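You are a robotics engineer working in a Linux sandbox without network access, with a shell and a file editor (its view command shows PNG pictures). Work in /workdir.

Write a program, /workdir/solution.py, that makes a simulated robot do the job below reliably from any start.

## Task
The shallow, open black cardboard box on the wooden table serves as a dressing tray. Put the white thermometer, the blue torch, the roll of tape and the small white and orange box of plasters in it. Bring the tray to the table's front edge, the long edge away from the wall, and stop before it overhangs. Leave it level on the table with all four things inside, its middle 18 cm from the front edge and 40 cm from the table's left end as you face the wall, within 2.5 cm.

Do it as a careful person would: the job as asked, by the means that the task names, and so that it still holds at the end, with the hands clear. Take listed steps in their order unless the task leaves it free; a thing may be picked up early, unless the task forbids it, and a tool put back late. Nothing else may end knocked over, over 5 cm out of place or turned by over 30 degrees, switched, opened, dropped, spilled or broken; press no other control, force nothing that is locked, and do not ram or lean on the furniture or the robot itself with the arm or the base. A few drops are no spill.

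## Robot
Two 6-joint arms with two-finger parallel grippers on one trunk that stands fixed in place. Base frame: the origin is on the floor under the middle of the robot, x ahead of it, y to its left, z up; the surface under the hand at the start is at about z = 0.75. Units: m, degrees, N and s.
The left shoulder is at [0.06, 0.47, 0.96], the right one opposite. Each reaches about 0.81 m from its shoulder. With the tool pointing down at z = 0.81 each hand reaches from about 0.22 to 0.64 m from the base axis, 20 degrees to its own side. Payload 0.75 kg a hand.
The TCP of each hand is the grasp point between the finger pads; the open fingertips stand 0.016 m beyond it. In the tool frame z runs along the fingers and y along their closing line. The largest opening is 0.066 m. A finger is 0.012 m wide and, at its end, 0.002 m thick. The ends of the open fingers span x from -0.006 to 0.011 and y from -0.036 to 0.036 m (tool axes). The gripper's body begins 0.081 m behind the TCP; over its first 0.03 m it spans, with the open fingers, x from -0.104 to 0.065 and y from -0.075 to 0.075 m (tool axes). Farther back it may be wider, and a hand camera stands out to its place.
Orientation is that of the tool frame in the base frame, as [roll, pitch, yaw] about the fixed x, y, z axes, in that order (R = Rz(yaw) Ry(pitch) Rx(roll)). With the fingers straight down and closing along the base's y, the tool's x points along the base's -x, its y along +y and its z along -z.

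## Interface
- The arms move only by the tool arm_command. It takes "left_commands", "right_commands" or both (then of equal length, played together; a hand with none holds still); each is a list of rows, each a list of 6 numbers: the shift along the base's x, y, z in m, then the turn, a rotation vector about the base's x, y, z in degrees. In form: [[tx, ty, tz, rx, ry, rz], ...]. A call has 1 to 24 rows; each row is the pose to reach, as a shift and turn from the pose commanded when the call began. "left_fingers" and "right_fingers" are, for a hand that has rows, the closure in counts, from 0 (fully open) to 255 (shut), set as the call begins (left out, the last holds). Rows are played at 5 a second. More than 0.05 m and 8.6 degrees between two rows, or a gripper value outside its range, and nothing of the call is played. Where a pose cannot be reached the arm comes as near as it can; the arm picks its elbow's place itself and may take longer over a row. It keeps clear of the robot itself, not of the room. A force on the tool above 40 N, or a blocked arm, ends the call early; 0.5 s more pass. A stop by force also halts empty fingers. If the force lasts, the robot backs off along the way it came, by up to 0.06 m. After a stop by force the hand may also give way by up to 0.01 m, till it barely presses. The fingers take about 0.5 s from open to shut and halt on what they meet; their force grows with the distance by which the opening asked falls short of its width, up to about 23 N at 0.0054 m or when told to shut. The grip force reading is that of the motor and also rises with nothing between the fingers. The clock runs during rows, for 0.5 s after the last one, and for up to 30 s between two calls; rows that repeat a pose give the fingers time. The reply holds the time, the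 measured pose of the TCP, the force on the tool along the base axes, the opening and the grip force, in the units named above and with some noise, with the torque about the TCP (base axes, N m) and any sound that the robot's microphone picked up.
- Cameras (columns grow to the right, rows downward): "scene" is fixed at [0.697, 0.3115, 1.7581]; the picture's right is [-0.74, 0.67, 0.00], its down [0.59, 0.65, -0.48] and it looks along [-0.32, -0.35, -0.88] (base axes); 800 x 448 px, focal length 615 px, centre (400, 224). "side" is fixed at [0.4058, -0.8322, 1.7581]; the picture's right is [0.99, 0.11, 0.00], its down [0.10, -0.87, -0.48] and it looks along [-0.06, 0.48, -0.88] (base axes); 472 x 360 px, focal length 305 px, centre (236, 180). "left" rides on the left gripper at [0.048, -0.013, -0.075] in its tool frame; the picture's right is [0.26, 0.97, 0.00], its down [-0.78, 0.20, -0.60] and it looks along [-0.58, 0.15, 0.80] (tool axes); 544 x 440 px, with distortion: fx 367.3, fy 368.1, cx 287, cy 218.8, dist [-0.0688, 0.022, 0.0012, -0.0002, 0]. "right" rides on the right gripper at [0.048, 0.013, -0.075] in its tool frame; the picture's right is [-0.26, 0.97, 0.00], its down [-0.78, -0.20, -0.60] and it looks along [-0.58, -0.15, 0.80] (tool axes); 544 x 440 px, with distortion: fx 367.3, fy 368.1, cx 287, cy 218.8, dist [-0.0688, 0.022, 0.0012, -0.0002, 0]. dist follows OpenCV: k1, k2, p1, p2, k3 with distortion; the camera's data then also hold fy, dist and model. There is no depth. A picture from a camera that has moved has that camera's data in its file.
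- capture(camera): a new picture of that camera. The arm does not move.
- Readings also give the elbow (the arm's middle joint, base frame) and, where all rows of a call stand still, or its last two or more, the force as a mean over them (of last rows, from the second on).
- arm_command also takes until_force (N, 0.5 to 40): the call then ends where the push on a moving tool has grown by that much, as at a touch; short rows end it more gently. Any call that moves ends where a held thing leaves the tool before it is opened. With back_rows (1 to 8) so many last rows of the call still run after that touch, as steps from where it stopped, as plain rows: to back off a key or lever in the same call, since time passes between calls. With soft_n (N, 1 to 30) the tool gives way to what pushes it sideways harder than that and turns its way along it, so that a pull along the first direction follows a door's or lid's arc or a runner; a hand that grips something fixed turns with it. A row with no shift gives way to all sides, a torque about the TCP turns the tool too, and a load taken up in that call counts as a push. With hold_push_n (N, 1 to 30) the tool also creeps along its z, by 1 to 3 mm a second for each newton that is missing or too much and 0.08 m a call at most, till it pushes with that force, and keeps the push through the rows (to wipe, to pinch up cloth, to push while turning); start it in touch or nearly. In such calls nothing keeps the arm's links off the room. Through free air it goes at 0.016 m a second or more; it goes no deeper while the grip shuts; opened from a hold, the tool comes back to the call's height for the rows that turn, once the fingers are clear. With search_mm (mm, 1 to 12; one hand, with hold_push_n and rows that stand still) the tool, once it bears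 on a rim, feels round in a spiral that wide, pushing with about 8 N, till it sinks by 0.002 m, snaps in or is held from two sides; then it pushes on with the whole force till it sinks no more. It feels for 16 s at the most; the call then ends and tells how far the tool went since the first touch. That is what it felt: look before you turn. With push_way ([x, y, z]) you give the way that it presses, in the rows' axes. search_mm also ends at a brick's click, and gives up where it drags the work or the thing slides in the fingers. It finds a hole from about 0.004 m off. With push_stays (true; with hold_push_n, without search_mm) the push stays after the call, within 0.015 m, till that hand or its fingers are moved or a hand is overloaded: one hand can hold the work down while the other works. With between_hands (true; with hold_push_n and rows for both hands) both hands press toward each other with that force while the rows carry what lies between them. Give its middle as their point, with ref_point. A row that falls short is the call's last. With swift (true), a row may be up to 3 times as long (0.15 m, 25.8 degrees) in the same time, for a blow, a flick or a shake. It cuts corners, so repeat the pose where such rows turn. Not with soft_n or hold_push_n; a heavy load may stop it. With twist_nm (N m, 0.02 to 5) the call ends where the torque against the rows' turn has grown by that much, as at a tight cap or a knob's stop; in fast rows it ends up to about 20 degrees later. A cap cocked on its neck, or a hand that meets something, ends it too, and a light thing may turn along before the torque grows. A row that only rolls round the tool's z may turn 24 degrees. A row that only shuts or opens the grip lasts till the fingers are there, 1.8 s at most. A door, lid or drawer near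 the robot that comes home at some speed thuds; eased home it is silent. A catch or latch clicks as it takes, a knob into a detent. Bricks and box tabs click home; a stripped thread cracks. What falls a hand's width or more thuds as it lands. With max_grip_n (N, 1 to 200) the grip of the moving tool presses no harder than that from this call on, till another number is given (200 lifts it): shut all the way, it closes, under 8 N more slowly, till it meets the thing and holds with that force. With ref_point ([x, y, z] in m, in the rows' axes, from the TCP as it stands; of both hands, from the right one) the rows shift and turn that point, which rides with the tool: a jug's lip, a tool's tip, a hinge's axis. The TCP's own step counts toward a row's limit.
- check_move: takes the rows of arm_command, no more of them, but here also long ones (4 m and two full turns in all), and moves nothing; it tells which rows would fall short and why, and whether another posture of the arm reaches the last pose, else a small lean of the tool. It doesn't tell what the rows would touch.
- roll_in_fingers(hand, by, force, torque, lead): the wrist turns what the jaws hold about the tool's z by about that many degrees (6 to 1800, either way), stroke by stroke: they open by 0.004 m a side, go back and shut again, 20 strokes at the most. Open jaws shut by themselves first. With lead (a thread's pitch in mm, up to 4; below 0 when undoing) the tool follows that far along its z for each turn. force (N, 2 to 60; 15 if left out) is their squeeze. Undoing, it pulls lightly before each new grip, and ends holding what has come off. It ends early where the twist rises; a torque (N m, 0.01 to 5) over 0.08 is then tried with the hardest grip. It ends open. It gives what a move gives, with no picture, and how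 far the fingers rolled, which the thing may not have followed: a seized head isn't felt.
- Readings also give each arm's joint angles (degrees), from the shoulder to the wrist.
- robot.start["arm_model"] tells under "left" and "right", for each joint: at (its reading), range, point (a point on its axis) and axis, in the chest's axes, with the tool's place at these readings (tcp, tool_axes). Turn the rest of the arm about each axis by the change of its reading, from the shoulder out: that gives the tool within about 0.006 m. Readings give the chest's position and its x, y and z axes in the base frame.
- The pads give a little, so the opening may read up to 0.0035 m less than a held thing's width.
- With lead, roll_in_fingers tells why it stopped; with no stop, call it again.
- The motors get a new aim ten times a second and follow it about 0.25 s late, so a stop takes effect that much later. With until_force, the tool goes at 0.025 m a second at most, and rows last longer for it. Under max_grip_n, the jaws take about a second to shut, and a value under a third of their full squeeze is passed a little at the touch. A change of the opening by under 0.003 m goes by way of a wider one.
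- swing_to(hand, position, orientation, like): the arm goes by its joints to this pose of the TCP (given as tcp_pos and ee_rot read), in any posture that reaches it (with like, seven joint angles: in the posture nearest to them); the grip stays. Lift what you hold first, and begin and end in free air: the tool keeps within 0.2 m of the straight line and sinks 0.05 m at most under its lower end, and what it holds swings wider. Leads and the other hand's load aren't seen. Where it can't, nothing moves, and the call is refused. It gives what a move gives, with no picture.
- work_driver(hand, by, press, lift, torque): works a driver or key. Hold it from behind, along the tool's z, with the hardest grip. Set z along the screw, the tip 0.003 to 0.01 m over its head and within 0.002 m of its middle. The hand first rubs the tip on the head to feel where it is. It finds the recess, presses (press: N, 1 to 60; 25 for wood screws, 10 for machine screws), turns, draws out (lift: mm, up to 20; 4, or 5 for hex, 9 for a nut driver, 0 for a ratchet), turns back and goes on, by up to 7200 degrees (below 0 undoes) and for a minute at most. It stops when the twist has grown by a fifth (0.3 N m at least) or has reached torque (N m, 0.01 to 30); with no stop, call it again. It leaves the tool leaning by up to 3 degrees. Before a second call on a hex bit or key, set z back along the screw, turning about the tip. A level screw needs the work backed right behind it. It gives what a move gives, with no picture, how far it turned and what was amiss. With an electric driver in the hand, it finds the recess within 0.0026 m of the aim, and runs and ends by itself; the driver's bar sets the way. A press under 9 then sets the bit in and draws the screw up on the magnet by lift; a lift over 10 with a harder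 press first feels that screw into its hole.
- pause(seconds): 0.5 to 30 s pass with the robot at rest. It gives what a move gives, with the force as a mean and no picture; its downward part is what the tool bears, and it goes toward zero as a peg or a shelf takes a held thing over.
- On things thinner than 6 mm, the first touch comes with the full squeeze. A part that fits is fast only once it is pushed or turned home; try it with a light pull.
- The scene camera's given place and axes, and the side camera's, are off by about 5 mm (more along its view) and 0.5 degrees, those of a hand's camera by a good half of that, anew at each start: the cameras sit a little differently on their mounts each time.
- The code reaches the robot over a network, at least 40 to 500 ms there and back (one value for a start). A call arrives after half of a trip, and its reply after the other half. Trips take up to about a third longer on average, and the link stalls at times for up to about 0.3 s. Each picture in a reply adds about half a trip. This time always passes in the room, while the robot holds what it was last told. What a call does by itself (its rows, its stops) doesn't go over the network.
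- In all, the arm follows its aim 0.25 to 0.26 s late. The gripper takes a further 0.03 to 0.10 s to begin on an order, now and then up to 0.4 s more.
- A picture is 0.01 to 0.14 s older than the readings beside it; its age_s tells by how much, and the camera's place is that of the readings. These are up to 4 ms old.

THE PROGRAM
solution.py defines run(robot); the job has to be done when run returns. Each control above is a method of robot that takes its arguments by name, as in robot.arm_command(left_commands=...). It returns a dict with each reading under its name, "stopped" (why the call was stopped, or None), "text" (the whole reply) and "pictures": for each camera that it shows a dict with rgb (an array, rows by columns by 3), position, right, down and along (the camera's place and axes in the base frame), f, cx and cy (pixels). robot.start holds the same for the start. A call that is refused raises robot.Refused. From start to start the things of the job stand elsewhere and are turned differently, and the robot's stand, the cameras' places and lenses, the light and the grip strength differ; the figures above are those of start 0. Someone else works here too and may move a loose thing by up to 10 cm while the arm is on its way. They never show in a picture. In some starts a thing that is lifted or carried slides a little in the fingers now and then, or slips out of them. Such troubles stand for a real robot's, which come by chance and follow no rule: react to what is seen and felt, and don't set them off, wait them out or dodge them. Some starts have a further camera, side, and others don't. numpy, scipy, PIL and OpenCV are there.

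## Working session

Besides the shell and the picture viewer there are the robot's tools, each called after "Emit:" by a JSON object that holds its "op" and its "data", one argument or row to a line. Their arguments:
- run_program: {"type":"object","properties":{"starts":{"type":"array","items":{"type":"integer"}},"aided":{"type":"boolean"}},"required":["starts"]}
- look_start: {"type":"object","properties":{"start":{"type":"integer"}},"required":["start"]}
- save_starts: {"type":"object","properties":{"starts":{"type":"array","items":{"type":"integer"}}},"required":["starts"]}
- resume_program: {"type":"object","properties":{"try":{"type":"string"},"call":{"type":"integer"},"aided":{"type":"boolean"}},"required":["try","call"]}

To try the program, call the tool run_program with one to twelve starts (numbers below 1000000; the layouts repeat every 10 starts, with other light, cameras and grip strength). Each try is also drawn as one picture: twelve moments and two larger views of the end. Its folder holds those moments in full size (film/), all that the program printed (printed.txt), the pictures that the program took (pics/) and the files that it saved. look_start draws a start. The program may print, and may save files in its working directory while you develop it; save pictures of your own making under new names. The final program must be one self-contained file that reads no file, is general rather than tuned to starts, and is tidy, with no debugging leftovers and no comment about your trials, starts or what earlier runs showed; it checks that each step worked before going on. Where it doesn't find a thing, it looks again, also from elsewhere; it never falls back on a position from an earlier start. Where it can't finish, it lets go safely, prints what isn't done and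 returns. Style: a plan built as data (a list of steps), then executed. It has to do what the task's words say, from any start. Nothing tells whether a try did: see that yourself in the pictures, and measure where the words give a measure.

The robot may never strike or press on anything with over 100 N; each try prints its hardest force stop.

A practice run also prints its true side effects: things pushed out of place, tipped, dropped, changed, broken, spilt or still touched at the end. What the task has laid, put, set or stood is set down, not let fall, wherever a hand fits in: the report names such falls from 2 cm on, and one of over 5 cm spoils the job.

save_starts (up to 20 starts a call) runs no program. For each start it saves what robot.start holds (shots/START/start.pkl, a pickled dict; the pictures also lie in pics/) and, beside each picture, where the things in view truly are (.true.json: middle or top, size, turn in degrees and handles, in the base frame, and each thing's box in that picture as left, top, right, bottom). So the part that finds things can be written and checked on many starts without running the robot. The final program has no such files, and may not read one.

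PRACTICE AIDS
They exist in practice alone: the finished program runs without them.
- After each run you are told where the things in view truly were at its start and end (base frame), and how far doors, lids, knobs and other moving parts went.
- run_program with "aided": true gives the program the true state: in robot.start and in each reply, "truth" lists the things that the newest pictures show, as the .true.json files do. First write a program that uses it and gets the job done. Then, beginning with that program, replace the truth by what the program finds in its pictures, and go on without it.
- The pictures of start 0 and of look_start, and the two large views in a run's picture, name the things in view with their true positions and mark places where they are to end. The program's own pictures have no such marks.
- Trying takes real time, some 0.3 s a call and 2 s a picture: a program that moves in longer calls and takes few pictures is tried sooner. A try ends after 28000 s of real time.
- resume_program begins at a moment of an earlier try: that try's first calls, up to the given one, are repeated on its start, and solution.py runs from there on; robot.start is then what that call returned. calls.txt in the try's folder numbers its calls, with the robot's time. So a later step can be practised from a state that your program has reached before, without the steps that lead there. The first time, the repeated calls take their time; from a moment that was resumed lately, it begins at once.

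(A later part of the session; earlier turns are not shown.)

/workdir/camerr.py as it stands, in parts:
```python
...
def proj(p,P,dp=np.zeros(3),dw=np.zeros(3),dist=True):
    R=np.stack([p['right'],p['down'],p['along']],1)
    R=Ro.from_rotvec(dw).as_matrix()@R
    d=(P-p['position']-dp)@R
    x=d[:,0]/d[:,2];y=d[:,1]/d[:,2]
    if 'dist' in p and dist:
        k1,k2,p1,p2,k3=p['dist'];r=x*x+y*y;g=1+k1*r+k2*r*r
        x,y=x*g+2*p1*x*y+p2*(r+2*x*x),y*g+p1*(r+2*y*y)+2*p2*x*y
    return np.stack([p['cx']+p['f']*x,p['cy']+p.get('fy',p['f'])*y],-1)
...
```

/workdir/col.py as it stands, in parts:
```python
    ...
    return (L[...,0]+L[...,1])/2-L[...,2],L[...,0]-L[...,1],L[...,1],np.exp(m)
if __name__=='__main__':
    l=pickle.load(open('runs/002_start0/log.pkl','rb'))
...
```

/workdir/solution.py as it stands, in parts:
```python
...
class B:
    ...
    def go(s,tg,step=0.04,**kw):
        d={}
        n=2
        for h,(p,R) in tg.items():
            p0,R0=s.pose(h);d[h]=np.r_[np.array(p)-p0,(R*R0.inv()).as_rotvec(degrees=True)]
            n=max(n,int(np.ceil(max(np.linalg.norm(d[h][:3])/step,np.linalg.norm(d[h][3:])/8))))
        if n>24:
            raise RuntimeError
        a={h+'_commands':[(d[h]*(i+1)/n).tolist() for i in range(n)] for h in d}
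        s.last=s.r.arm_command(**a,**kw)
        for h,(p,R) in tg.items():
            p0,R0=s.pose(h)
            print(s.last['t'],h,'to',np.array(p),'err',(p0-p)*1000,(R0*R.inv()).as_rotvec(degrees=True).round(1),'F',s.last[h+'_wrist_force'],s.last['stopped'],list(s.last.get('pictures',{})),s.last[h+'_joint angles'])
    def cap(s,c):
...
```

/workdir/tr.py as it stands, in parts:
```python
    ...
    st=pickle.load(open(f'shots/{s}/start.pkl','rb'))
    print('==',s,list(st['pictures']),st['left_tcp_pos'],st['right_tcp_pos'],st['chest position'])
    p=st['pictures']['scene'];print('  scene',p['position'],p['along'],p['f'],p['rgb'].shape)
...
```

View /workdir/m0.png

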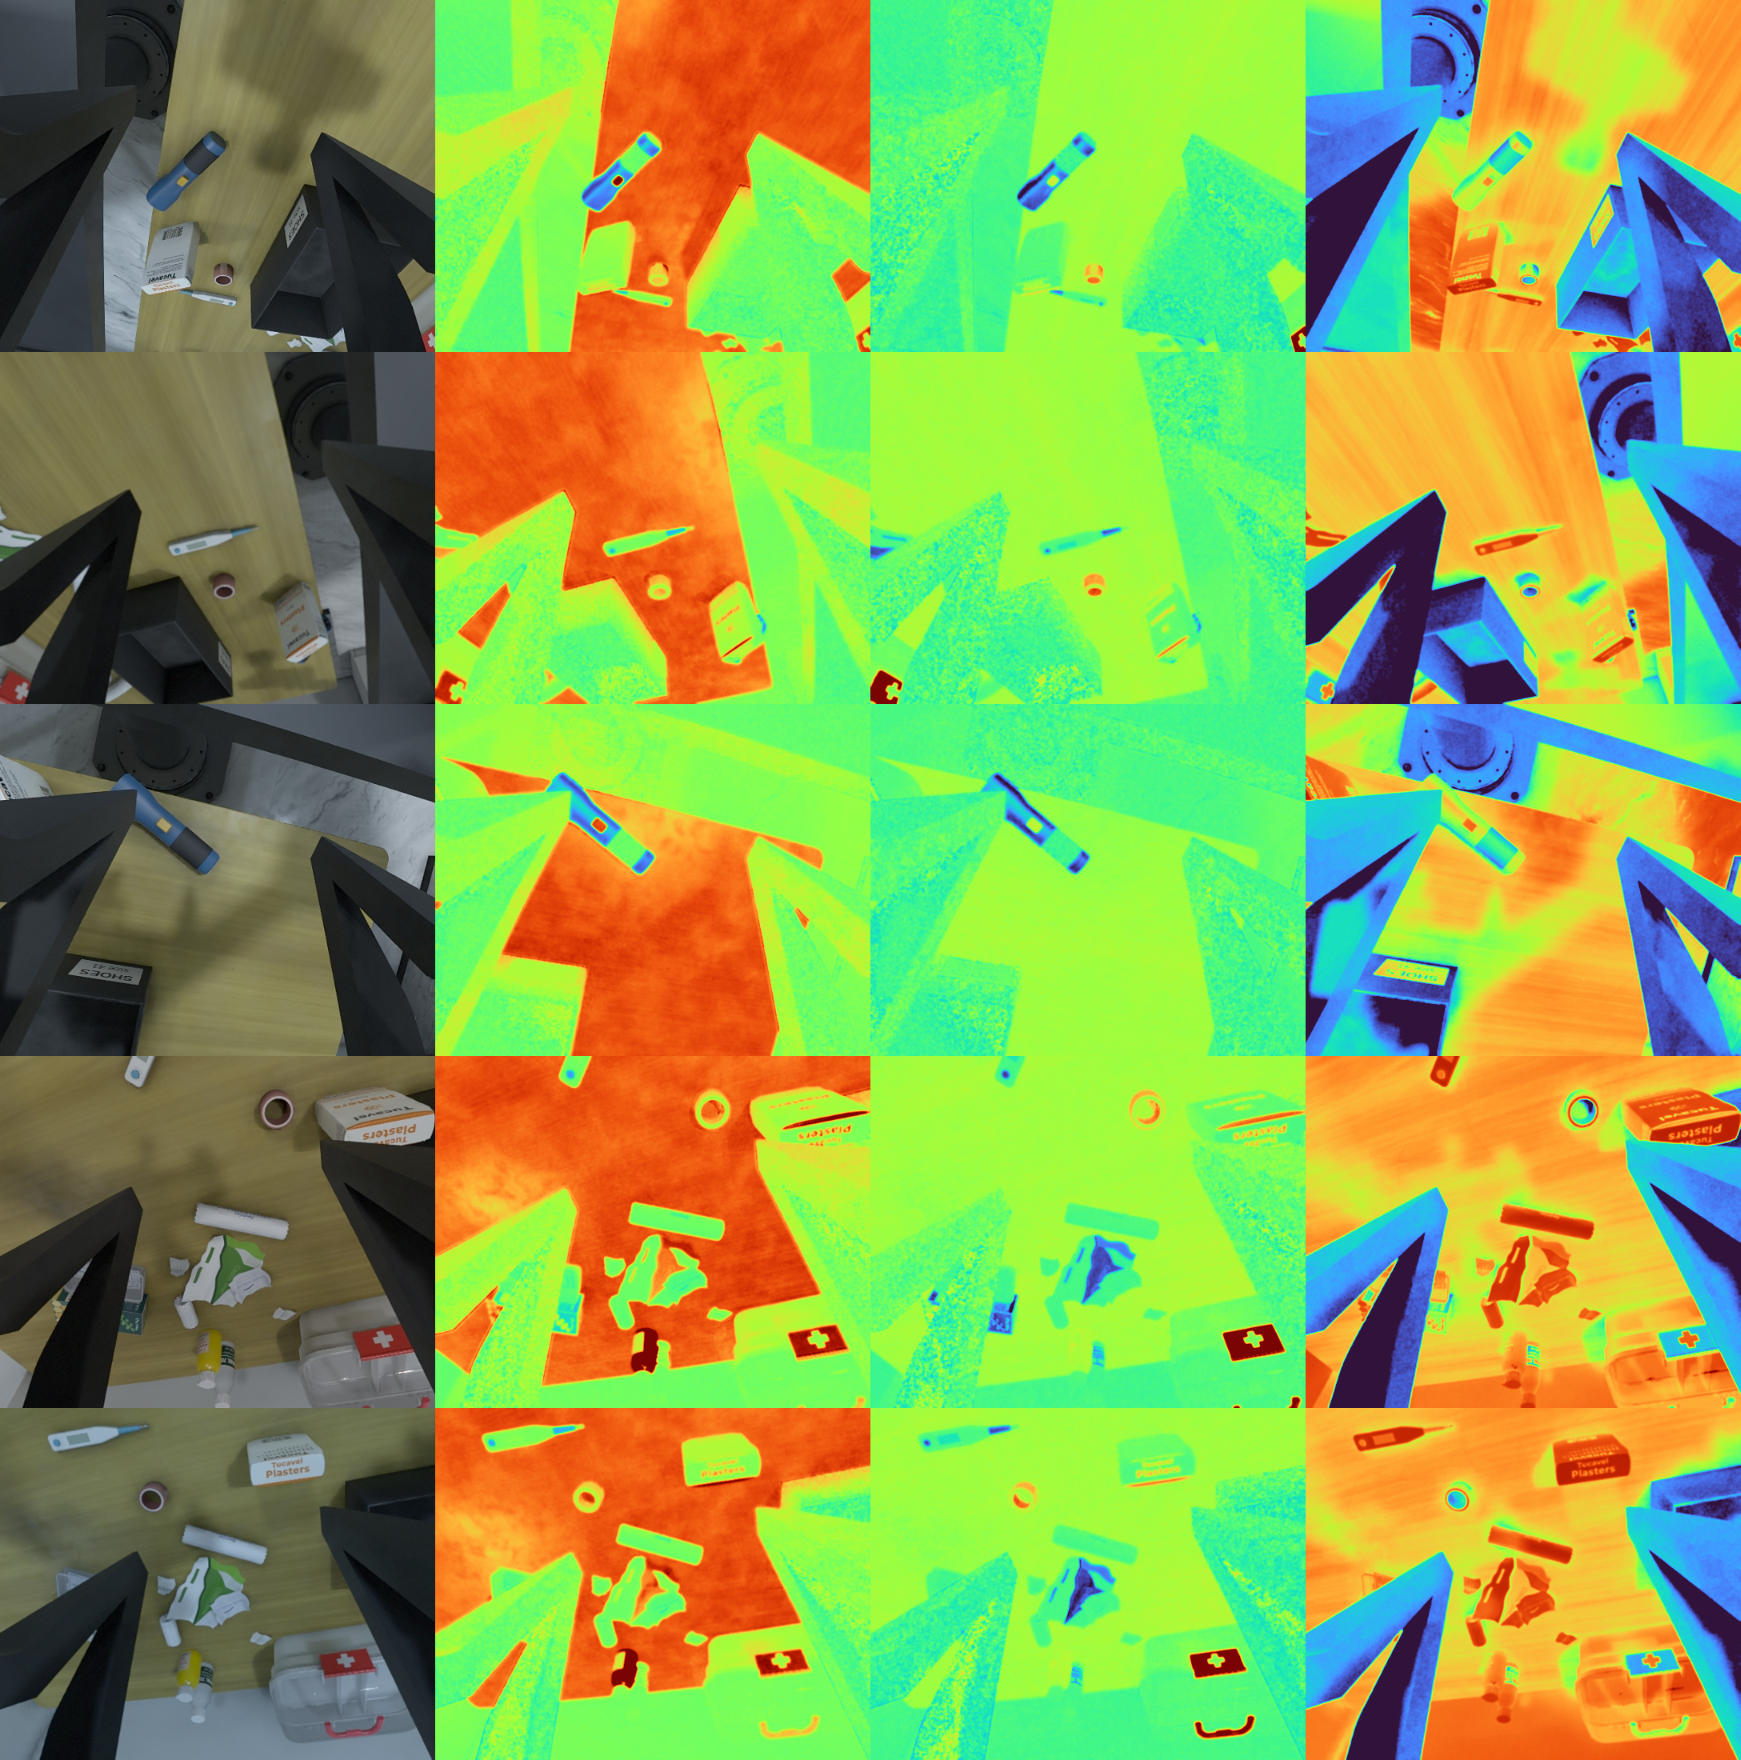

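```bash
cd /workdir; cat > z.py <<'E'
import pickle,numpy as np,cv2
l=pickle.load(open('runs/002_start0/log.pkl','rb'))
P=[r['pictures'][c]['rgb'] for c,_,r in l if c!='scene']
s=lambda n:pickle.load(open(f'shots/{n}/start.pkl','rb'))['pictures']['right']['rgb']
out=[]
for im,(x,y),r in [(P[8],(175,122),100),(P[18],(385,130),100),(s(1),(80,75),85),(s(6),(325,30),50),(s(8),(355,65),70),(P[10],(215,320),70)]:
    k=300/r
    o=cv2.warpAffine(im[:,:,::-1],np.array([[k,0,-(x-r)*k],[0,k,-(y-r)*k]]),(600,600),flags=cv2.INTER_CUBIC)
    out.append((255*(o/255.)**.7).astype(np.uint8))
cv2.imwrite('m0.png',np.vstack([np.hstack(out[:3]),np.hstack(out[3:])]))
E
python3 z.py
```

```text
(no output)
```

View /workdir/m0.png

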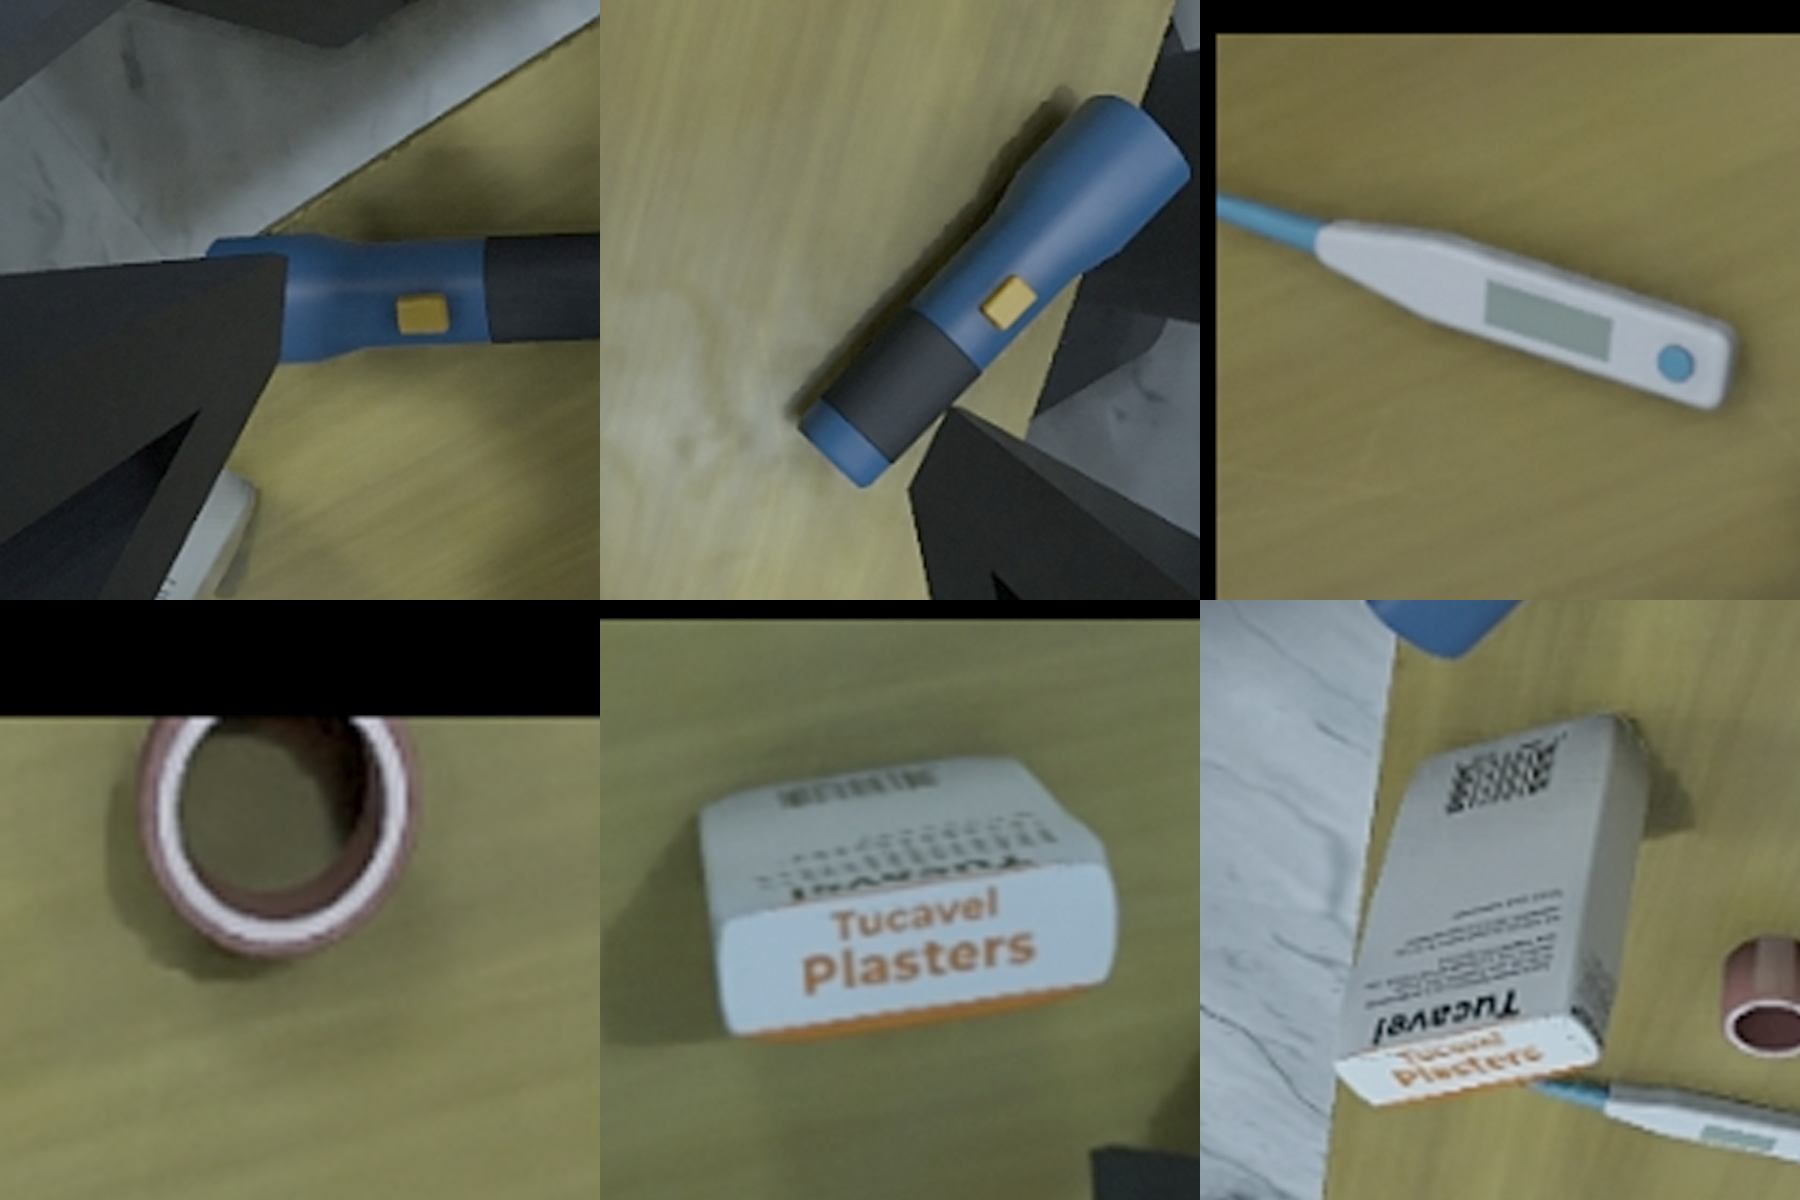

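```bash
mkdir -p /workdir/dev; cd /workdir/dev; cat > vis0.py <<'E'
import numpy as np, cv2, itertools, pickle, json
from scipy.spatial import ConvexHull
from scipy.spatial.transform import Rotation as Ro
from scipy.optimize import least_squares
TZ=0.75
def block(x0,x1,w0,w1,z0,z1):
    return np.array([(x,s*w/2,z) for x,w in((x0,w0),(x1,w1)) for s in(-1,1) for z in(z0,z1)])
def rod(x0,x1,r0,r1,z0,z1,n=16):
    a=np.arange(n)*2*np.pi/n
    return np.vstack([np.c_[np.full(n,x),r*np.cos(a),z+r*np.sin(a)] for x,r,z in((x0,r0,z0),(x1,r1,z1))])
def drum(r,h):
    return rod(0,h,r,r,0,0)[:,[1,2,0]]
class Shape:
    def __init__(s,parts,step):
        hulls=[ConvexHull(v) for _,v in parts]
        rows=[]
        for k,h in enumerate(hulls):
            for f,(tri,nb) in enumerate(zip(h.simplices,h.neighbors)):
                for i,g in enumerate(nb):
                    n1,n2=h.equations[f,:3],h.equations[g,:3]
                    if g<f or n1@n2>0.9999: continue
                    a,b=h.points[np.delete(tri,i)];L=np.linalg.norm(b-a);n=max(1,round(L/step))
                    for t in (np.arange(n)+.5)/n:
                        p=a+t*(b-a)
                        if any((o.equations@np.r_[p+m*1e-3,1]).max()<1.5e-3 for j,o in enumerate(hulls) if j!=k for m in(n1,n2) if abs(m[0])>.9): continue
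                        rows.append(np.r_[p,(b-a)/L,n1,n2])
        r=np.array(rows);s.p,s.t,s.n1,s.n2=r[:,:3],r[:,3:6],r[:,6:9],r[:,9:]
SH={'black shoe box':Shape([('dark',block(-.13,.13,.15,.15,0,.085))],.008),
'box of fabric plasters':Shape([('grey',block(-.035,.035,.023,.023,0,.104))],.005),
'plaster tape roll':Shape([('pink',drum(.018,.024))],.005),
'pocket torch':Shape([('blue',rod(.036,.065,.018,.018,.018,.019)),('blue',rod(.02,.036,.015,.018,.0175,.018)),('blue',rod(-.065,.02,.015,.015,.0145,.0175))],.005),
'digital thermometer':Shape([('white',block(-.0645,.004,.018,.02,.001,.009)),('white',block(.004,.028,.02,.009,.001,.009)),('blue',block(.028,.0645,.006,.003,.003,.007))],.004),
'table':Shape([('wood',block(0,.68,1.2,1.2,-.02,0)+[0,-.6,0])],.012)}
FING={'right':[[(0,258),(163,166),(183,198),(135,440),(0,440)],[(398,104),(544,118),(544,440),(530,440),(398,150)]],
      'left':[[(0,88),(174,102),(172,146),(25,440),(0,440)],[(402,160),(544,232),(544,440),(425,440),(382,192)]]}
class View:
    def __init__(s,pic,name,pivot=None):
        s.name=name;s.pic=pic
        s.K=np.array([[pic['f'],0,pic['cx']-.5],[0,pic.get('fy',pic['f']),pic['cy']-.5],[0,0,1]])
        s.R0=np.stack([pic['right'],pic['down'],pic['along']],1);s.R0=Ro.from_matrix(s.R0).as_matrix();s.p0=np.array(pic['position'])
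        s.pivot=s.p0 if pivot is None else np.array(pivot)
        rgb=pic['rgb'];free=np.full(rgb.shape[:2],255,np.uint8)
        if name in FING:
            for p in FING[name]: cv2.fillConvexPoly(free,np.array(p),0)
            free=cv2.erode(free,np.ones((21,21),np.uint8))
        if 'dist' in pic:
            rgb=cv2.undistort(rgb,s.K,np.array(pic['dist']));free=cv2.undistort(free,s.K,np.array(pic['dist']))
        s.rgb=rgb;s.free=free>250
        im=cv2.GaussianBlur(rgb.astype(np.float32),(0,0),0.7)+4
        L=np.log(im)
        yel=(L[...,0]+L[...,1])/2-L[...,2]
        w=(yel>0.25)&(np.abs(L[...,0]-L[...,1])<0.35)&(im[...,1]>25)&s.free
        L=L-np.median(L[w],0);s.L=L
        s.yel=(L[...,0]+L[...,1])/2-L[...,2];s.red=L[...,0]-L[...,1];s.val=L[...,1]
        ramp=lambda a,lo,hi:np.clip((a-lo)/(hi-lo),0,1)
        s.wood=ramp(s.yel,-.4,-.2)*ramp(s.red,.2,.08)*ramp(s.val,-1.35,-1.0)
        s.e=np.zeros(6)
    def cam(s,e=None):
        e=s.e if e is None else e
        Q=cv2.Rodrigues(e[3:])[0]
        return s.pivot+Q@(s.p0-s.pivot)+e[:3],Q@s.R0
    def proj(s,P,e=None):
        p,R=s.cam(e);d=(P-p)@R
        return d[...,:2]/np.maximum(d[...,2:],1e-3)*[s.K[0,0],s.K[1,1]]+s.K[:2,2]
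def Rz(a): c,s=np.cos(a),np.sin(a);return np.array([[c,-s,0],[s,c,0],[0,0,1]])
def place(P,q): return P@Rz(q[2]).T+[q[0],q[1],TZ]
def samp(m,u):
    return cv2.remap(m.astype(np.float32),u[...,0].astype(np.float32),u[...,1].astype(np.float32),cv2.INTER_LINEAR,borderValue=0)
def edges(v,name,q,rng):
    sh=SH[name];R=Rz(q[2]);P=place(sh.p,q);d=P-v.cam()[0]
    a=(sh.n1@R.T*d).sum(1);b=(sh.n2@R.T*d).sum(1)
    k=np.where((a*b<0)&(d@v.cam()[1][:,2]>0.05))[0]
    if not len(k): return None
    u=v.proj(P[k]);t=v.proj(P[k]+1e-3*sh.t[k]@R.T)-u;o=v.proj(P[k]+1e-3*(sh.n1+sh.n2)[k]@R.T)-u
    n=np.c_[t[:,1],-t[:,0]];n/=np.linalg.norm(n,axis=1)[:,None];n*=np.sign((n*o).sum(1))[:,None]
    s=np.arange(-rng-3,rng+3.1,1.0);U=u[:,None]+s[None,:,None]*n[:,None]
    w=samp(v.wood,U);fr=samp(v.free,U)>.99
    if name=='table': w=1-w
    L=np.exp(np.stack([samp(v.L[...,c],U) for c in range(3)],-1))
    g=np.linalg.norm(L[:,4:-2]-L[:,2:-4],axis=2)
    st=(w[:,5:-1]+w[:,6:]-w[:,1:-5]-w[:,:-6])/2*fr[:,6:]*fr[:,:-6]
    sc=(st>.6)*g*np.exp(-.5*(s[3:-3]/rng)**2)
    i=sc.argmax(1);r=np.arange(len(k));ok=(sc[r,i]>0)&(i>0)&(i<sc.shape[1]-1)
    i=np.clip(i,1,sc.shape[1]-2);g0,g1,g2=g[r,i-1],g[r,i],g[r,i+1]
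    off=s[3:-3][i]+np.clip(.5*(g0-g2)/np.minimum(g0-2*g1+g2,-1e-6),-.5,.5)
    return sh.p[k][ok],(u+off[:,None]*n)[ok],n[ok]
def truthposes(tr):
    q={}
    for t in tr:
        if t['name'] in SH: q[t['name']]=np.r_[t['centre'][:2],np.radians(t['yaw'])]
        if t['name']=='table front strip': q['table']=np.array([t['top'][0]-.122,t['top'][1]+.6,0])
    return q
def truecam(v,Q):
    best=None
    for rng in(30,20,12,8,5,3,3):
        ob=[(n,edges(v,n,q,rng)) for n,q in Q.items()]
        ob=[(n,o) for n,o in ob if o is not None and len(o[0])]
        P=np.vstack([place(o[0],Q[n]) for n,o in ob]);U=np.vstack([o[1] for n,o in ob]);N=np.vstack([o[2] for n,o in ob])
        f=lambda e:np.r_[((v.proj(P,e)-U)*N).sum(1),e[:3]/.01,e[3:]/.1]
        o=least_squares(f,v.e,x_scale=.01,loss='cauchy',f_scale=max(1,rng/4));v.e=o.x
    r=o.fun[:-6];cov=np.linalg.inv(o.jac.T@o.jac)
    return len(r),np.median(np.abs(r)),np.sqrt(np.diag(cov)),P,U
def draw(v,P,U):
    im=(255*(v.rgb[:,:,::-1]/255.)**.7).astype(np.uint8).copy()
    im[~v.free]//=2
    for u in v.proj(P): cv2.circle(im,tuple(np.round(u).astype(int)),1,(0,0,255),-1)
    return im
if __name__=='__main__':
    np.set_printoptions(precision=1,suppress=True,linewidth=170)
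    ims=[]
    for s in(0,3):
        l=pickle.load(open(f'../runs/002_start{s}/log.pkl','rb'))
        Q=truthposes(json.load(open(f'../shots/{s}/pics/000_scene.true.json'))['things'])
        for h in('left','right','scene'):
          for c,last,r in l:
            if c!=h: continue
            v=View(r['pictures'][c],c,last.get(c+'_tcp_pos'))
            n,med,sd,P,U=truecam(v,Q)
            print(s,c,np.array(last.get(c+'_joint angles',[0]*7))[[0,1,3,4,5,6]].round(),'dp',v.e[:3]*1e3,'dw',np.degrees(v.e[3:]),n,'%.2f'%med,'sd',sd[:3]*1e3)
            if s==0 and c!='scene': ims.append(cv2.resize(draw(v,P,U),None,fx=.7,fy=.7))
    cv2.imwrite('../m0.png',np.vstack([np.hstack(ims[i:i+5]) for i in range(0,20,5)]))
E
time python3 vis0.py
```

```text
0 left [ 39.  -0.  96.  16. 104.  40.] dp [ 5.1  1.6 -0.5] dw [ 1.1  0.4 -0.4] 59 0.09 sd [3.1 4.9 2.4]
0 left [ 43.  22.  56.  24. 122.  52.] dp [ -5.7  -3.2 -14.1] dw [ 2.4 -1.2 -0.6] 104 0.46 sd [3.7 2.  2.1]
0 left [ 43.  22.  75.  21. 105.  45.] dp [ -9.3   2.7 -10.5] dw [ 1.3 -2.6 -0.4] 81 0.50 sd [2.  4.6 1.5]
0 left [53. 10. 91.  0. 81. 53.] dp [ 2.8 -0.6  1.2] dw [1.6 1.  0.5] 136 0.30 sd [0.3 0.7 1.1]
0 left [ 54.  -4. 106.   1.  78.   9.] dp [-0.5  4.3 -3.1] dw [ 0.7 -0.8 -0. ] 185 0.40 sd [1.  1.2 1.6]
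0 left [ 34. -10. 113.   2.  78. -56.] dp [ -4.8  -0.6 -14. ] dw [-0.4 -1.8  0.3] 285 0.50 sd [0.8 0.7 1.1]
0 left [  29.   16.   79.    1.   84. -106.] dp [-2.   1.8  4.5] dw [ 0.4 -0.4  0.4] 199 0.50 sd [1.  0.7 0.8]
0 left [ 48.  16.  82.   0. 102.   2.] dp [-0.3  6.4 -1.9] dw [ 0.5 -1.  -0.6] 106 0.33 sd [1.2 1.1 0.8]
0 left [44. 10. 92. 19. 81. 85.] dp [  0.1  -3.5 -12.2] dw [ 3.   0.3 -0.7] 77 0.43 sd [1.4 1.7 2.7]
0 left [ 37.  16.  81.  15.  71. 123.] dp [-7.1 22.7 20.2] dw [-4.1 -0.4 -1.2] 94 0.46 sd [1.3 1.1 1. ]
0 right [ 39.  -0.  96.  16. 104.  40.] dp [-1.5 55.7 -3.7] dw [-12.6   0.6  -3.1] 68 0.25 sd [ 9.2 14.7  4.2]
0 right [ 35.  10.  74.  20. 120.  41.] dp [-10.9  -4.5 -11. ] dw [-1.1 -0.5 -2.4] 118 0.48 sd [6.2 4.3 2.9]
0 right [ 35.  13.  89.  18. 103.  36.] dp [-5.3 -9.5 -9. ] dw [ 0.6  0.1 -3.1] 99 0.48 sd [4.1 3.6 2.2]
0 right [ 45.  -1. 105.   0.  78.  44.] dp [-16.3  -1.7 -12.2] dw [-0.4 -2.8 -3.3] 75 0.75 sd [2.  4.  3.5]
0 right [ 44. -16. 118.   2.  78.  -1.] dp [-28.7  30.5 -72. ] dw [-1.8 -9.5 -7.2] 154 0.63 sd [0.7 0.7 1.3]
0 right [ 20. -18. 120.   1.  78. -71.] dp [ -4.4   3.6 -15.9] dw [ 1.5  0.9 -3.7] 282 0.71 sd [1.1 0.6 1.3]
0 right [  19.   11.   88.    1.   82. -116.] dp [-4.3 -3.  -3.1] dw [ 0.9  1.4 -3.8] 197 0.63 sd [1.1 0.6 0.9]
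0 right [40.  7. 97. -2. 98. -6.] dp [ 9.2 -7.9 -2.5] dw [ 0.2  2.7 -2.9] 135 0.46 sd [2.5 2.3 1.7]
0 right [ 34.   0. 104.  18.  82.  76.] dp [-21.4 -11.9 -22.6] dw [ 2.6 -2.9 -3.4] 51 0.25 sd [6.3 8.7 7.3]
0 right [ 28.   8.  93.  18.  70. 113.] dp [-22.1  -6.    4.7] dw [ 1.3 -2.1 -3.4] 105 0.44 sd [6.6 2.6 2.8]
0 scene [0 0 0 0 0 0] dp [-16.   -7.6  -1.9] dw [ 0.4 -1.4 -0. ] 437 0.53 sd [2.6 1.5 1.9]
3 left [ 39.  -0.  96.  16. 104.  40.] dp [ -1.4   9.5 -23.1] dw [ 2.3 -5.9 -0.9] 128 0.23 sd [1.4 2.1 1. ]
3 left [ 43.  22.  56.  24. 122.  52.] dp [ -5.5  -3.3 -17.5] dw [ 2.6 -5.4  1.4] 188 0.45 sd [1.  1.1 0.6]
3 left [ 43.  22.  76.  21. 104.  44.] dp [  1.8   0.9 -12.6] dw [ 3.  -4.3 -0.5] 134 0.36 sd [0.8 0.9 0.6]
3 left [53. 10. 91.  0. 81. 52.] dp [ 8.6 -2.8 -4.1] dw [ 2.  -3.6 -1. ] 165 0.35 sd [0.3 0.8 0.9]
3 left [ 54.  -4. 105.   1.  79.   9.] dp [ 5.2  3.  -8.8] dw [ 1.  -5.1 -1.7] 208 0.46 sd [0.6 0.9 0.8]
3 left [ 35. -11. 114.   1.  78. -56.] dp [ 4.1 -5.4 -3.2] dw [ 3.7 -4.1 -1.3] 296 0.48 sd [0.6 0.5 0.6]
3 left [  29.   17.   78.    1.   86. -107.] dp [ 0.7 -2.  -4.6] dw [ 3.3 -4.  -0.7] 163 0.48 sd [0.7 1.  0.5]
3 left [ 48.  16.  82.   0. 103.   3.] dp [  1.8  -3.4 -11.2] dw [ 2.9 -5.9 -1.1] 146 0.34 sd [1.2 1.  0.5]
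3 left [43. 10. 93. 20. 80. 84.] dp [  1.5   6.  -16. ] dw [ 2.7 -4.3 -0.9] 112 0.22 sd [1.9 2.2 1.1]
3 left [ 37.  16.  81.  16.  71. 123.] dp [ -0.9  -3.9 -13.7] dw [ 4.  -3.6 -0.4] 129 0.32 sd [1.1 0.6 1. ]
3 right [ 39.  -0.  96.  16. 103.  40.] dp [21.1 -0.9  1.3] dw [-0.6  5.5 -2.1] 117 0.43 sd [8.5 3.7 2. ]
3 right [ 35.  10.  74.  19. 120.  41.] dp [-0.8 -7.6 -2.8] dw [-0.4  1.6 -1.9] 145 0.31 sd [5.2 2.  0.8]
3 right [ 35.  12.  90.  17. 103.  35.] dp [ 2.5 -2.3 -1.5] dw [-0.8  2.4 -2. ] 122 0.50 sd [3.8 2.6 1. ]
3 right [ 45.  -1. 105.   0.  78.  45.] dp [ 6.6 21.  12. ] dw [-3.4  4.1 -5.2] 76 0.40 sd [1.4 6.2 2.9]
3 right [ 44. -16. 118.   1.  78.  -1.] dp [-4.9 -6.9  1.8] dw [-0.5  1.9 -2.9] 201 0.28 sd [0.9 0.6 1.1]
3 right [ 20. -18. 120.   1.  79. -70.] dp [-1.3 -3.7 -6.7] dw [ 0.5  1.1 -2.6] 335 0.63 sd [0.7 0.8 0.9]
3 right [  19.   10.   88.    1.   81. -116.] dp [-2.4 -9.4 -1.1] dw [ 0.6  0.7 -3. ] 210 0.45 sd [0.7 0.5 0.8]
3 right [40.  6. 97. -3. 98. -6.] dp [ 2.4 -0.1 -2.4] dw [-1.4  1.7 -3. ] 131 0.49 sd [2.9 2.5 0.7]
3 right [ 34.   0. 103.  18.  82.  76.] dp [-25.1   9.1  -5.8] dw [-2.1 -3.3 -2.5] 94 0.87 sd [4.6 4.1 1.1]
3 right [ 28.   8.  93.  18.  70. 112.] dp [-6.4  0.8  3.4] dw [ 0.5  0.5 -2.2] 105 0.25 sd [1.7 1.8 1.8]
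3 scene [0 0 0 0 0 0] dp [-16.7 -14.6 -51.7] dw [ 1.7 -0.3 -0.5] 504 0.50 sd [2.9 1.2 2. ]
real	0m3.554s
user	0m3.481s
sys	0m0.260s
```

View /workdir/m0.png

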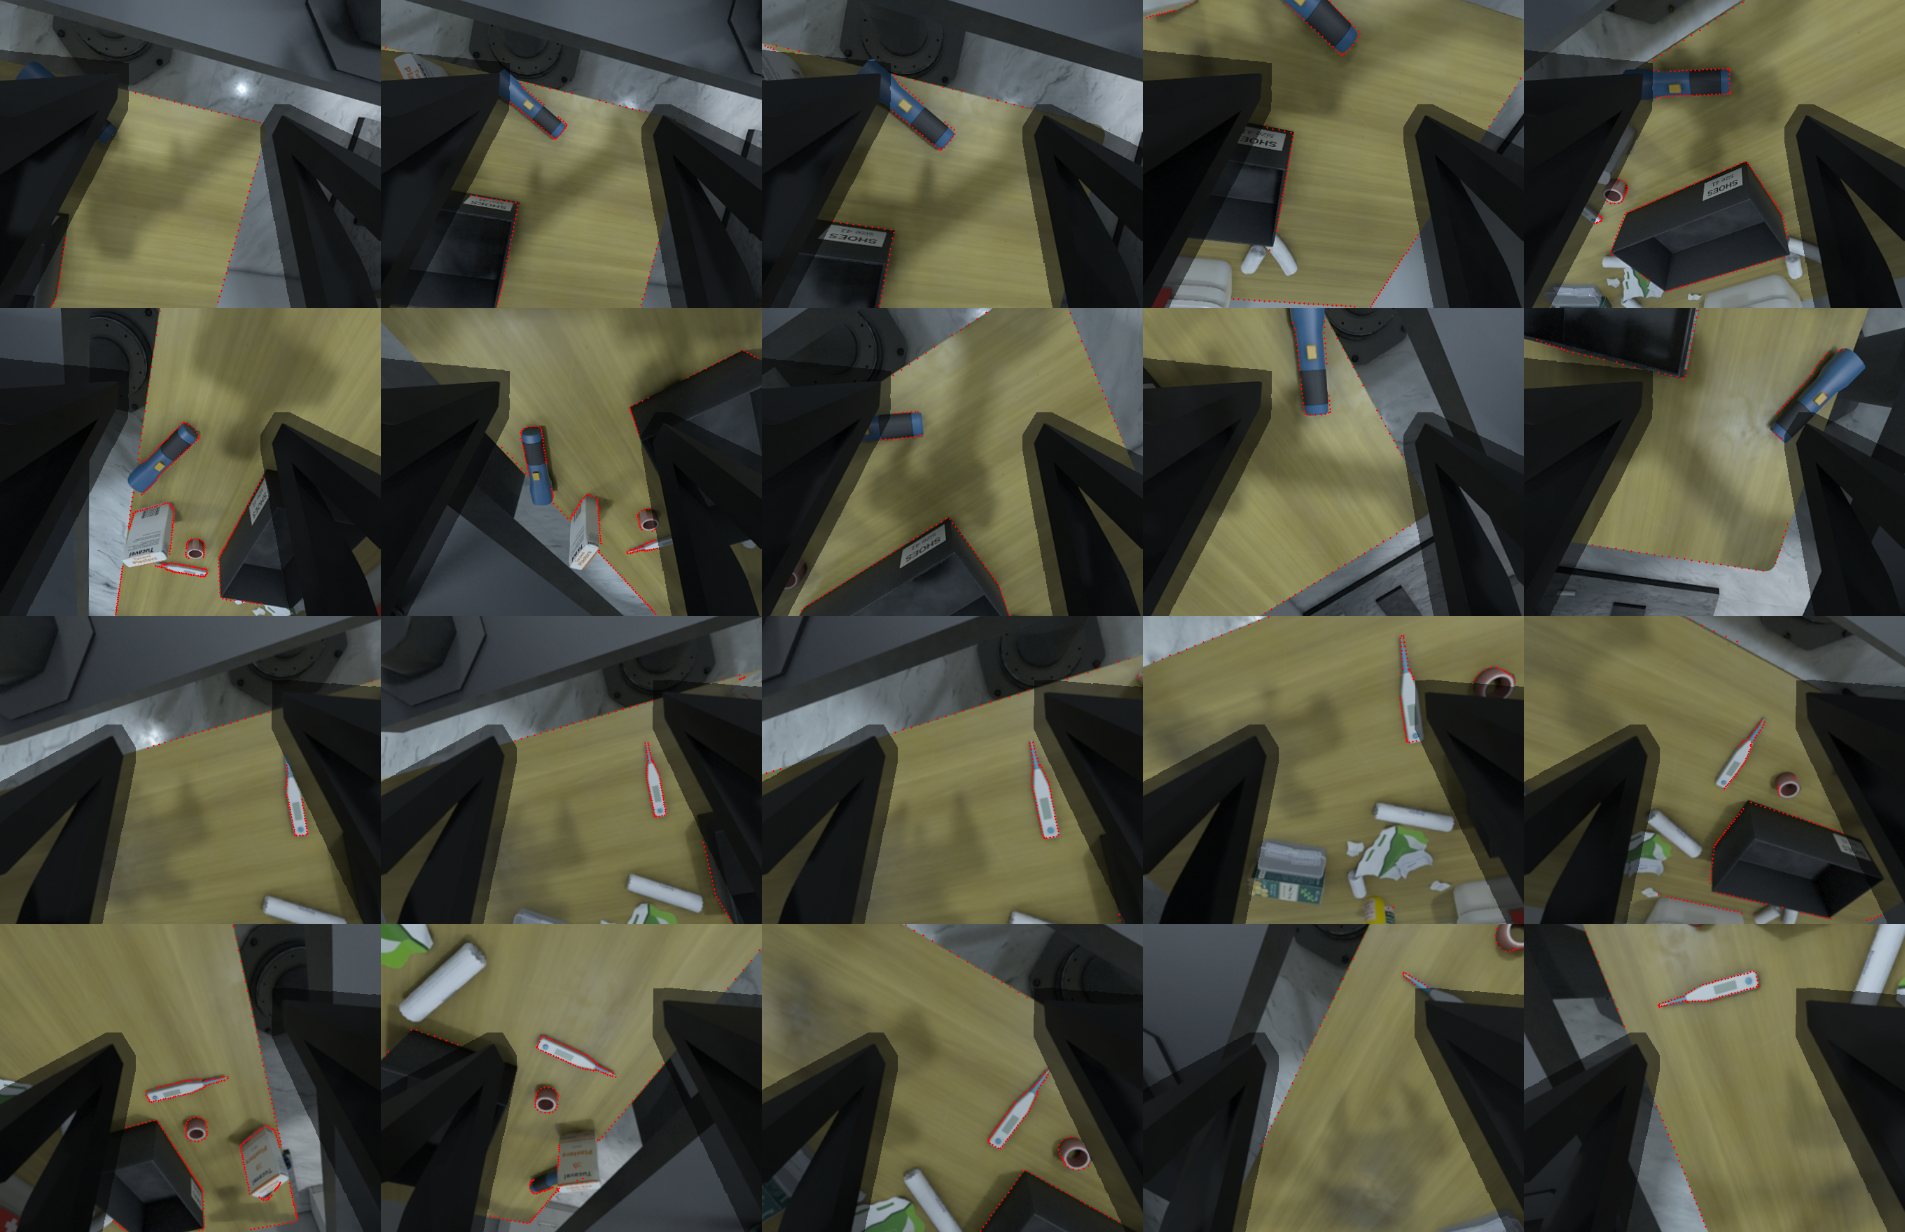

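```bash
cd /workdir/dev; cat > kin.py <<'E'
import numpy as np,cv2
def fk(model,chest,q,dq=np.zeros(7)):
    R=np.eye(3);t=np.zeros(3)
    for j in range(7):
        a=np.array(model['axis'][j]);p=np.array(model['point'][j])
        if not a.any(): continue
        Q=cv2.Rodrigues(a/np.linalg.norm(a)*(np.radians(q[j]-model['at'][j])+dq[j]))[0]
        t=t+R@(p-Q@p);R=R@Q
    return R@model['tcp']+t+chest,R@np.array(model['tool_axes']).T
def jac(model,chest,q):
    p,R=fk(model,chest,q);J=[]
    for j in(0,1,3,4,5,6):
        d=np.zeros(7);d[j]=1e-4;p2,R2=fk(model,chest,q,d)
        J.append(np.r_[p2-p,cv2.Rodrigues(R2@R.T)[0].ravel()]/1e-4)
    return np.array(J).T
E
cat > cal1.py <<'E'
from vis0 import *
from kin import *
import sys
np.set_printoptions(precision=1,suppress=True,linewidth=170)
for s in(0,3):
  l=pickle.load(open(f'../runs/002_start{s}/log.pkl','rb'));st=pickle.load(open(f'../shots/{s}/start.pkl','rb'))
  Q=truthposes(json.load(open(f'../shots/{s}/pics/000_scene.true.json'))['things'])
  for h in('left','right'):
    V=[];
    for c,last,r in l:
        if c!=h: continue
        v=View(r['pictures'][c],c,last.get(c+'_tcp_pos'));truecam(v,Q);v.J=jac(st['arm_model'][h],np.array(st['chest position']),last[h+'_joint angles']);V.append(v)
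        v.Rt=Ro.from_euler('xyz',last[h+'_ee_rot'],degrees=True).as_matrix()
    m=np.median([v.e for v in V],0)
    for v in V: v.e=m.copy()
    n=len(V)
    # joint offsets, world shift, mount(6), table(dx,dy,depth), bias, per view
    x=np.zeros(19+6*n)
    def E(x,i):
        v=V[i];return v.J@x[:6]+np.r_[x[6:9],0,0,0]+np.r_[v.Rt@x[9:12],v.Rt@x[12:15]]+x[19+6*i:25+6*i]
    pr=np.r_[[.04]*6,[.03]*3,[.003]*3,[.005]*3,[.02]*3,2,np.tile([.002]*3+[.008]*3,n)]
    for rng in(20,10,6,4,3,3):
        D=[]
        for v in V:
            ob=[(k,edges(v,k,q,rng if k!='table' else rng+3)) for k,q in Q.items()];ob=[(k,o) for k,o in ob if o is not None and len(o[0])]
            D.append((np.vstack([place(o[0],Q[k]) for k,o in ob]),np.vstack([o[1] for k,o in ob]),np.vstack([o[2] for k,o in ob]),np.concatenate([(k=='table')*(1+(o[0][:,0]>.67)) for k,o in ob]),np.concatenate([[k]*len(o[0]) for k,o in ob])))
        def f(x):
            r=[]
            for i,(P,U,N,T,_) in enumerate(D):
                P=P+(T>0)[:,None]*[x[15],x[16],0]+(T>1)[:,None]*[x[17],0,0]
                r.append(((V[i].proj(P,E(x,i))-U)*N).sum(1)+x[18]*np.where(T>0,-1,1))
            r=np.concatenate(r);c=max(1,rng/4)
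            return np.r_[r/(1+(r/c)**2)**.4/2,x/pr]
        o=least_squares(f,x,x_scale=pr,max_nfev=10);x=o.x
        for i,v in enumerate(V): v.e=E(x,i)
    print(s,h,'joints',np.degrees(x[:6]),'shift',x[6:9]*1e3,'mount',x[9:12]*1e3,np.degrees(x[12:15]),'table',x[15:18]*1e3,'bias',x[18].round(2))
    r=o.fun[:-len(x)]*2;K=np.concatenate([d[4] for d in D]);print({k[:9]:(round(r[K==k].mean(),2),round(r[K==k].std(),2)) for k in map(str,set(K))}.__repr__().replace('np.float64',''))
    for i,v in enumerate(V): print('   ',v.e[:3]*1e3,np.degrees(v.e[3:]),'own',x[19+6*i:22+6*i]*1e3,np.degrees(x[22+6*i:25+6*i]),len(D[i][0]))
E
time python3 cal1.py
```

```text
0 left joints [ 0.4  0.3 -0.1 -0.2  0.6  0.5] shift [3.7 2.4 4.2] mount [ 0.3  0.3 -0.8] [-0.2  0.1 -0. ] table [-4.5  1.9 22.3] bias -0.16
{'digital t': ((0.34), (0.54)), 'plaster t': ((0.19), (0.57)), 'box of fa': ((0.15), (0.53)), 'black sho': ((0.09), (0.35)), 'table': ((0.03), (0.31)), 'pocket to': ((-0.19), (0.54))}
    [1.9 2.6 4.3] [ 1.   0.6 -0.2] own [ 0.1 -0.  -0.3] [-0.   0.1 -0.1] 60
    [1.9 2.4 3.3] [ 1.2  0.4 -0.3] own [ 0.3  0.  -0.6] [ 0.1 -0.  -0.1] 108
    [1.5 2.3 3.9] [ 1.1  0.5 -0.2] own [ 0.3 -0.2 -0.1] [-0.  -0.   0.1] 77
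    [0.9 2.5 3.9] [1.1 0.5 0.2] own [0.1 0.  0.3] [0.1 0.1 0.1] 129
    [0.7 3.2 3.7] [1.  0.1 0.2] own [-0.8  0.2 -0.1] [ 0.  -0.1  0.1] 175
    [2.1 2.  4.1] [0.8 0.3 0.1] own [ 0.  -0.3  0.1] [ 0.1 -0.1  0.1] 312
    [2.4 0.9 3.5] [0.4 0.4 0.1] own [ 0.7 -0.1  0.3] [-0. -0. -0.] 214
    [1.4 2.4 4.7] [ 0.9  0.1 -0. ] own [-0.2  0.2  0.3] [-0.1 -0.1 -0. ] 104
    [0.4 2.  3.7] [ 0.8  0.8 -0.2] own [-0.1 -0.2  0.2] [-0.   0.1 -0. ] 70
    [-0.   1.4  2.6] [ 0.5  1.  -0.2] own [-0.3  0.3 -0. ] [-0.   0.1 -0.1] 97
0 right joints [-0.6 -0.3  0.3  1.3  1.6  2.8] shift [ 5.1 -0.5 -1. ] mount [0.3 0.6 0. ] [-0. -0.  0.] table [-4.3  1.8  9.2] bias -0.46
{'digital t': ((0.18), (0.58)), 'plaster t': ((0.06), (0.58)), 'box of fa': ((-0.11), (0.61)), 'black sho': ((-0.12), (0.29)), 'table': ((0.03), (0.3)), 'pocket to': ((-0.22), (0.76))}
    [-0.2 -3.5  1.9] [-1.2  2.  -2.8] own [ 0.1 -0.3 -0.4] [-0.1  0.   0.1] 70
    [ 0.4 -4.2  2.9] [-1.3  1.8 -2.3] own [ 0.  -0.2 -0.1] [-0.  -0.1  0.1] 124
    [ 0.3 -3.   2.8] [-1.2  2.  -2.8] own [ 0.1 -0.1 -0.5] [-0. -0.  0.] 98
    [-0.9 -3.9  0.1] [-0.2  2.  -3.9] own [-0.2  0.5  0.6] [ 0.1  0.1 -0.2] 68
    [-1.5 -3.5 -0.9] [-0.3  2.1 -3.6] own [0.1 0.5 0.2] [-0.1 -0.   0. ] 200
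    [-2.7 -1.9 -1.9] [ 0.7  2.1 -3.7] own [-0.  -0.4 -0.8] [ 0.1  0.1 -0. ] 292
    [-1.7 -3.4  0.3] [ 0.6  2.1 -3.6] own [-0.1  0.   0.6] [-0.   0.1  0. ] 210
    [-1.4 -4.2  2.1] [-0.8  1.2 -3.6] own [-0.1 -0.5  0.6] [ 0. -0.  0.] 125
    [ 0.1 -2.4  1.1] [-0.5  2.5 -3.1] own [ 0.2  0.2 -0.2] [ 0. -0.  0.] 47
    [ 0.3 -2.9 -0. ] [ 0.5  2.9 -3.2] own [-0.   0.2 -0. ] [ 0.1  0.  -0.2] 104
3 left joints [ 1.3 -0.1  0.8 -4.6 -2.   0.8] shift [-3.1 -3.7 -0.9] mount [-0.4  2.1 -0.9] [ 0.1 -0.  -0. ] table [-4.3  1.7 24. ] bias -0.02
{'digital t': ((0.44), (0.54)), 'plaster t': ((0.45), (0.5)), 'box of fa': ((0.06), (0.57)), 'black sho': ((0.24), (0.38)), 'table': ((0.02), (0.28)), 'pocket to': ((-0.2), (0.49))}
    [ 4.   3.2 -9.6] [ 3.1 -4.  -0.4] own [-0.  -0.1 -0.4] [-0.  -0.1  0. ] 132
    [  2.1  -2.9 -10.1] [ 2.7 -3.8  1.3] own [0.  0.1 0.1] [-0.   0.   0.1] 195
    [  2.7   1.4 -11.1] [ 3.1 -4.  -0.4] own [ 0.8  0.2 -0.6] [0.1 0.1 0.1] 146
    [ 3.9  0.4 -3.2] [ 1.5 -4.5 -1.4] own [-0.8  0.8  0.1] [-0.  -0.1 -0.1] 170
    [ 6.   0.4 -3.8] [ 1.4 -4.4 -1.5] own [-1.1  0.7 -0.1] [-0.1 -0.  -0.1] 218
    [ 7.4  0.1 -3.9] [ 3.  -3.3 -1.5] own [ 0.8 -1.5  0. ] [ 0.1  0.2 -0. ] 305
    [ 4.2 -1.8 -3.1] [ 3.4 -3.3 -0.9] own [0.1 0.2 0.5] [-0.1 -0.1 -0. ] 163
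    [ 6.4 -0.6 -4.7] [ 2.3 -4.4 -1.2] own [-0.1 -0.3  0.3] [ 0.1  0.  -0. ] 141
    [ 0.8  2.6 -9.4] [ 2.8 -4.1 -0.8] own [ 0.1  0.3 -0.5] [ 0.1 -0.1  0.1] 108
    [-0.8 -1.3 -6.1] [ 3.1 -3.7 -0.5] own [ 0.3 -0.4  0.6] [ 0.1 -0.1  0. ] 128
3 right joints [-0.6 -0.3 -0.   1.   1.7  2. ] shift [ 5.4 -1.1 -1.6] mount [3.9 0.8 1.2] [-0.   0.1  0. ] table [-3.2 -2.4 17. ] bias -0.69
{'digital t': ((0.19), (0.5)), 'plaster t': ((0.17), (0.63)), 'box of fa': ((-0.28), (0.48)), 'black sho': ((-0.09), (0.23)), 'table': ((0.02), (0.3)), 'pocket to': ((-0.65), (0.54))}
    [-2.7 -4.   3. ] [-0.8  1.8 -2.1] own [ 0.2 -0.4 -0.5] [ 0. -0.  0.] 119
    [-2.7 -5.1  4.7] [-0.9  1.7 -1.8] own [-0.2 -0.4  0.2] [-0. -0. -0.] 152
    [-2.6 -3.9  4.5] [-0.8  1.8 -2.1] own [-0.3 -0.5 -0.2] [ 0.1 -0.   0.1] 128
    [-2.9 -4.3 -0.5] [-0.2  1.9 -3. ] own [-0.   0.2 -0. ] [ 0.   0.2 -0.1] 78
    [-2.8 -6.2 -0.9] [-0.3  1.9 -2.9] own [-0.1  0.7  0.2] [-0.   0.1 -0. ] 205
    [-1.4 -6.4 -1.8] [ 0.2  1.6 -2.8] own [-0.1 -0.3 -0.7] [-0.1 -0.   0. ] 341
    [ 2.5 -7.3  0. ] [ 0.3  1.5 -2.7] own [ 0.4 -0.5  0.4] [-0.1  0.   0.1] 219
    [-2.9 -6.6  2.4] [-0.7  1.1 -2.8] own [-0.2  0.2 -0.2] [-0.  -0.1  0. ] 142
    [-1.6 -0.3  1.9] [-0.2  2.2 -2.4] own [-0.2  0.  -0.3] [-0.   0.  -0.1] 95
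    [2.4 1.1 2.5] [ 0.6  2.4 -2.2] own [0.6 0.9 1.1] [ 0.   0.1 -0. ] 111
real	0m17.863s
user	0m29.450s
sys	0m0.276s
```

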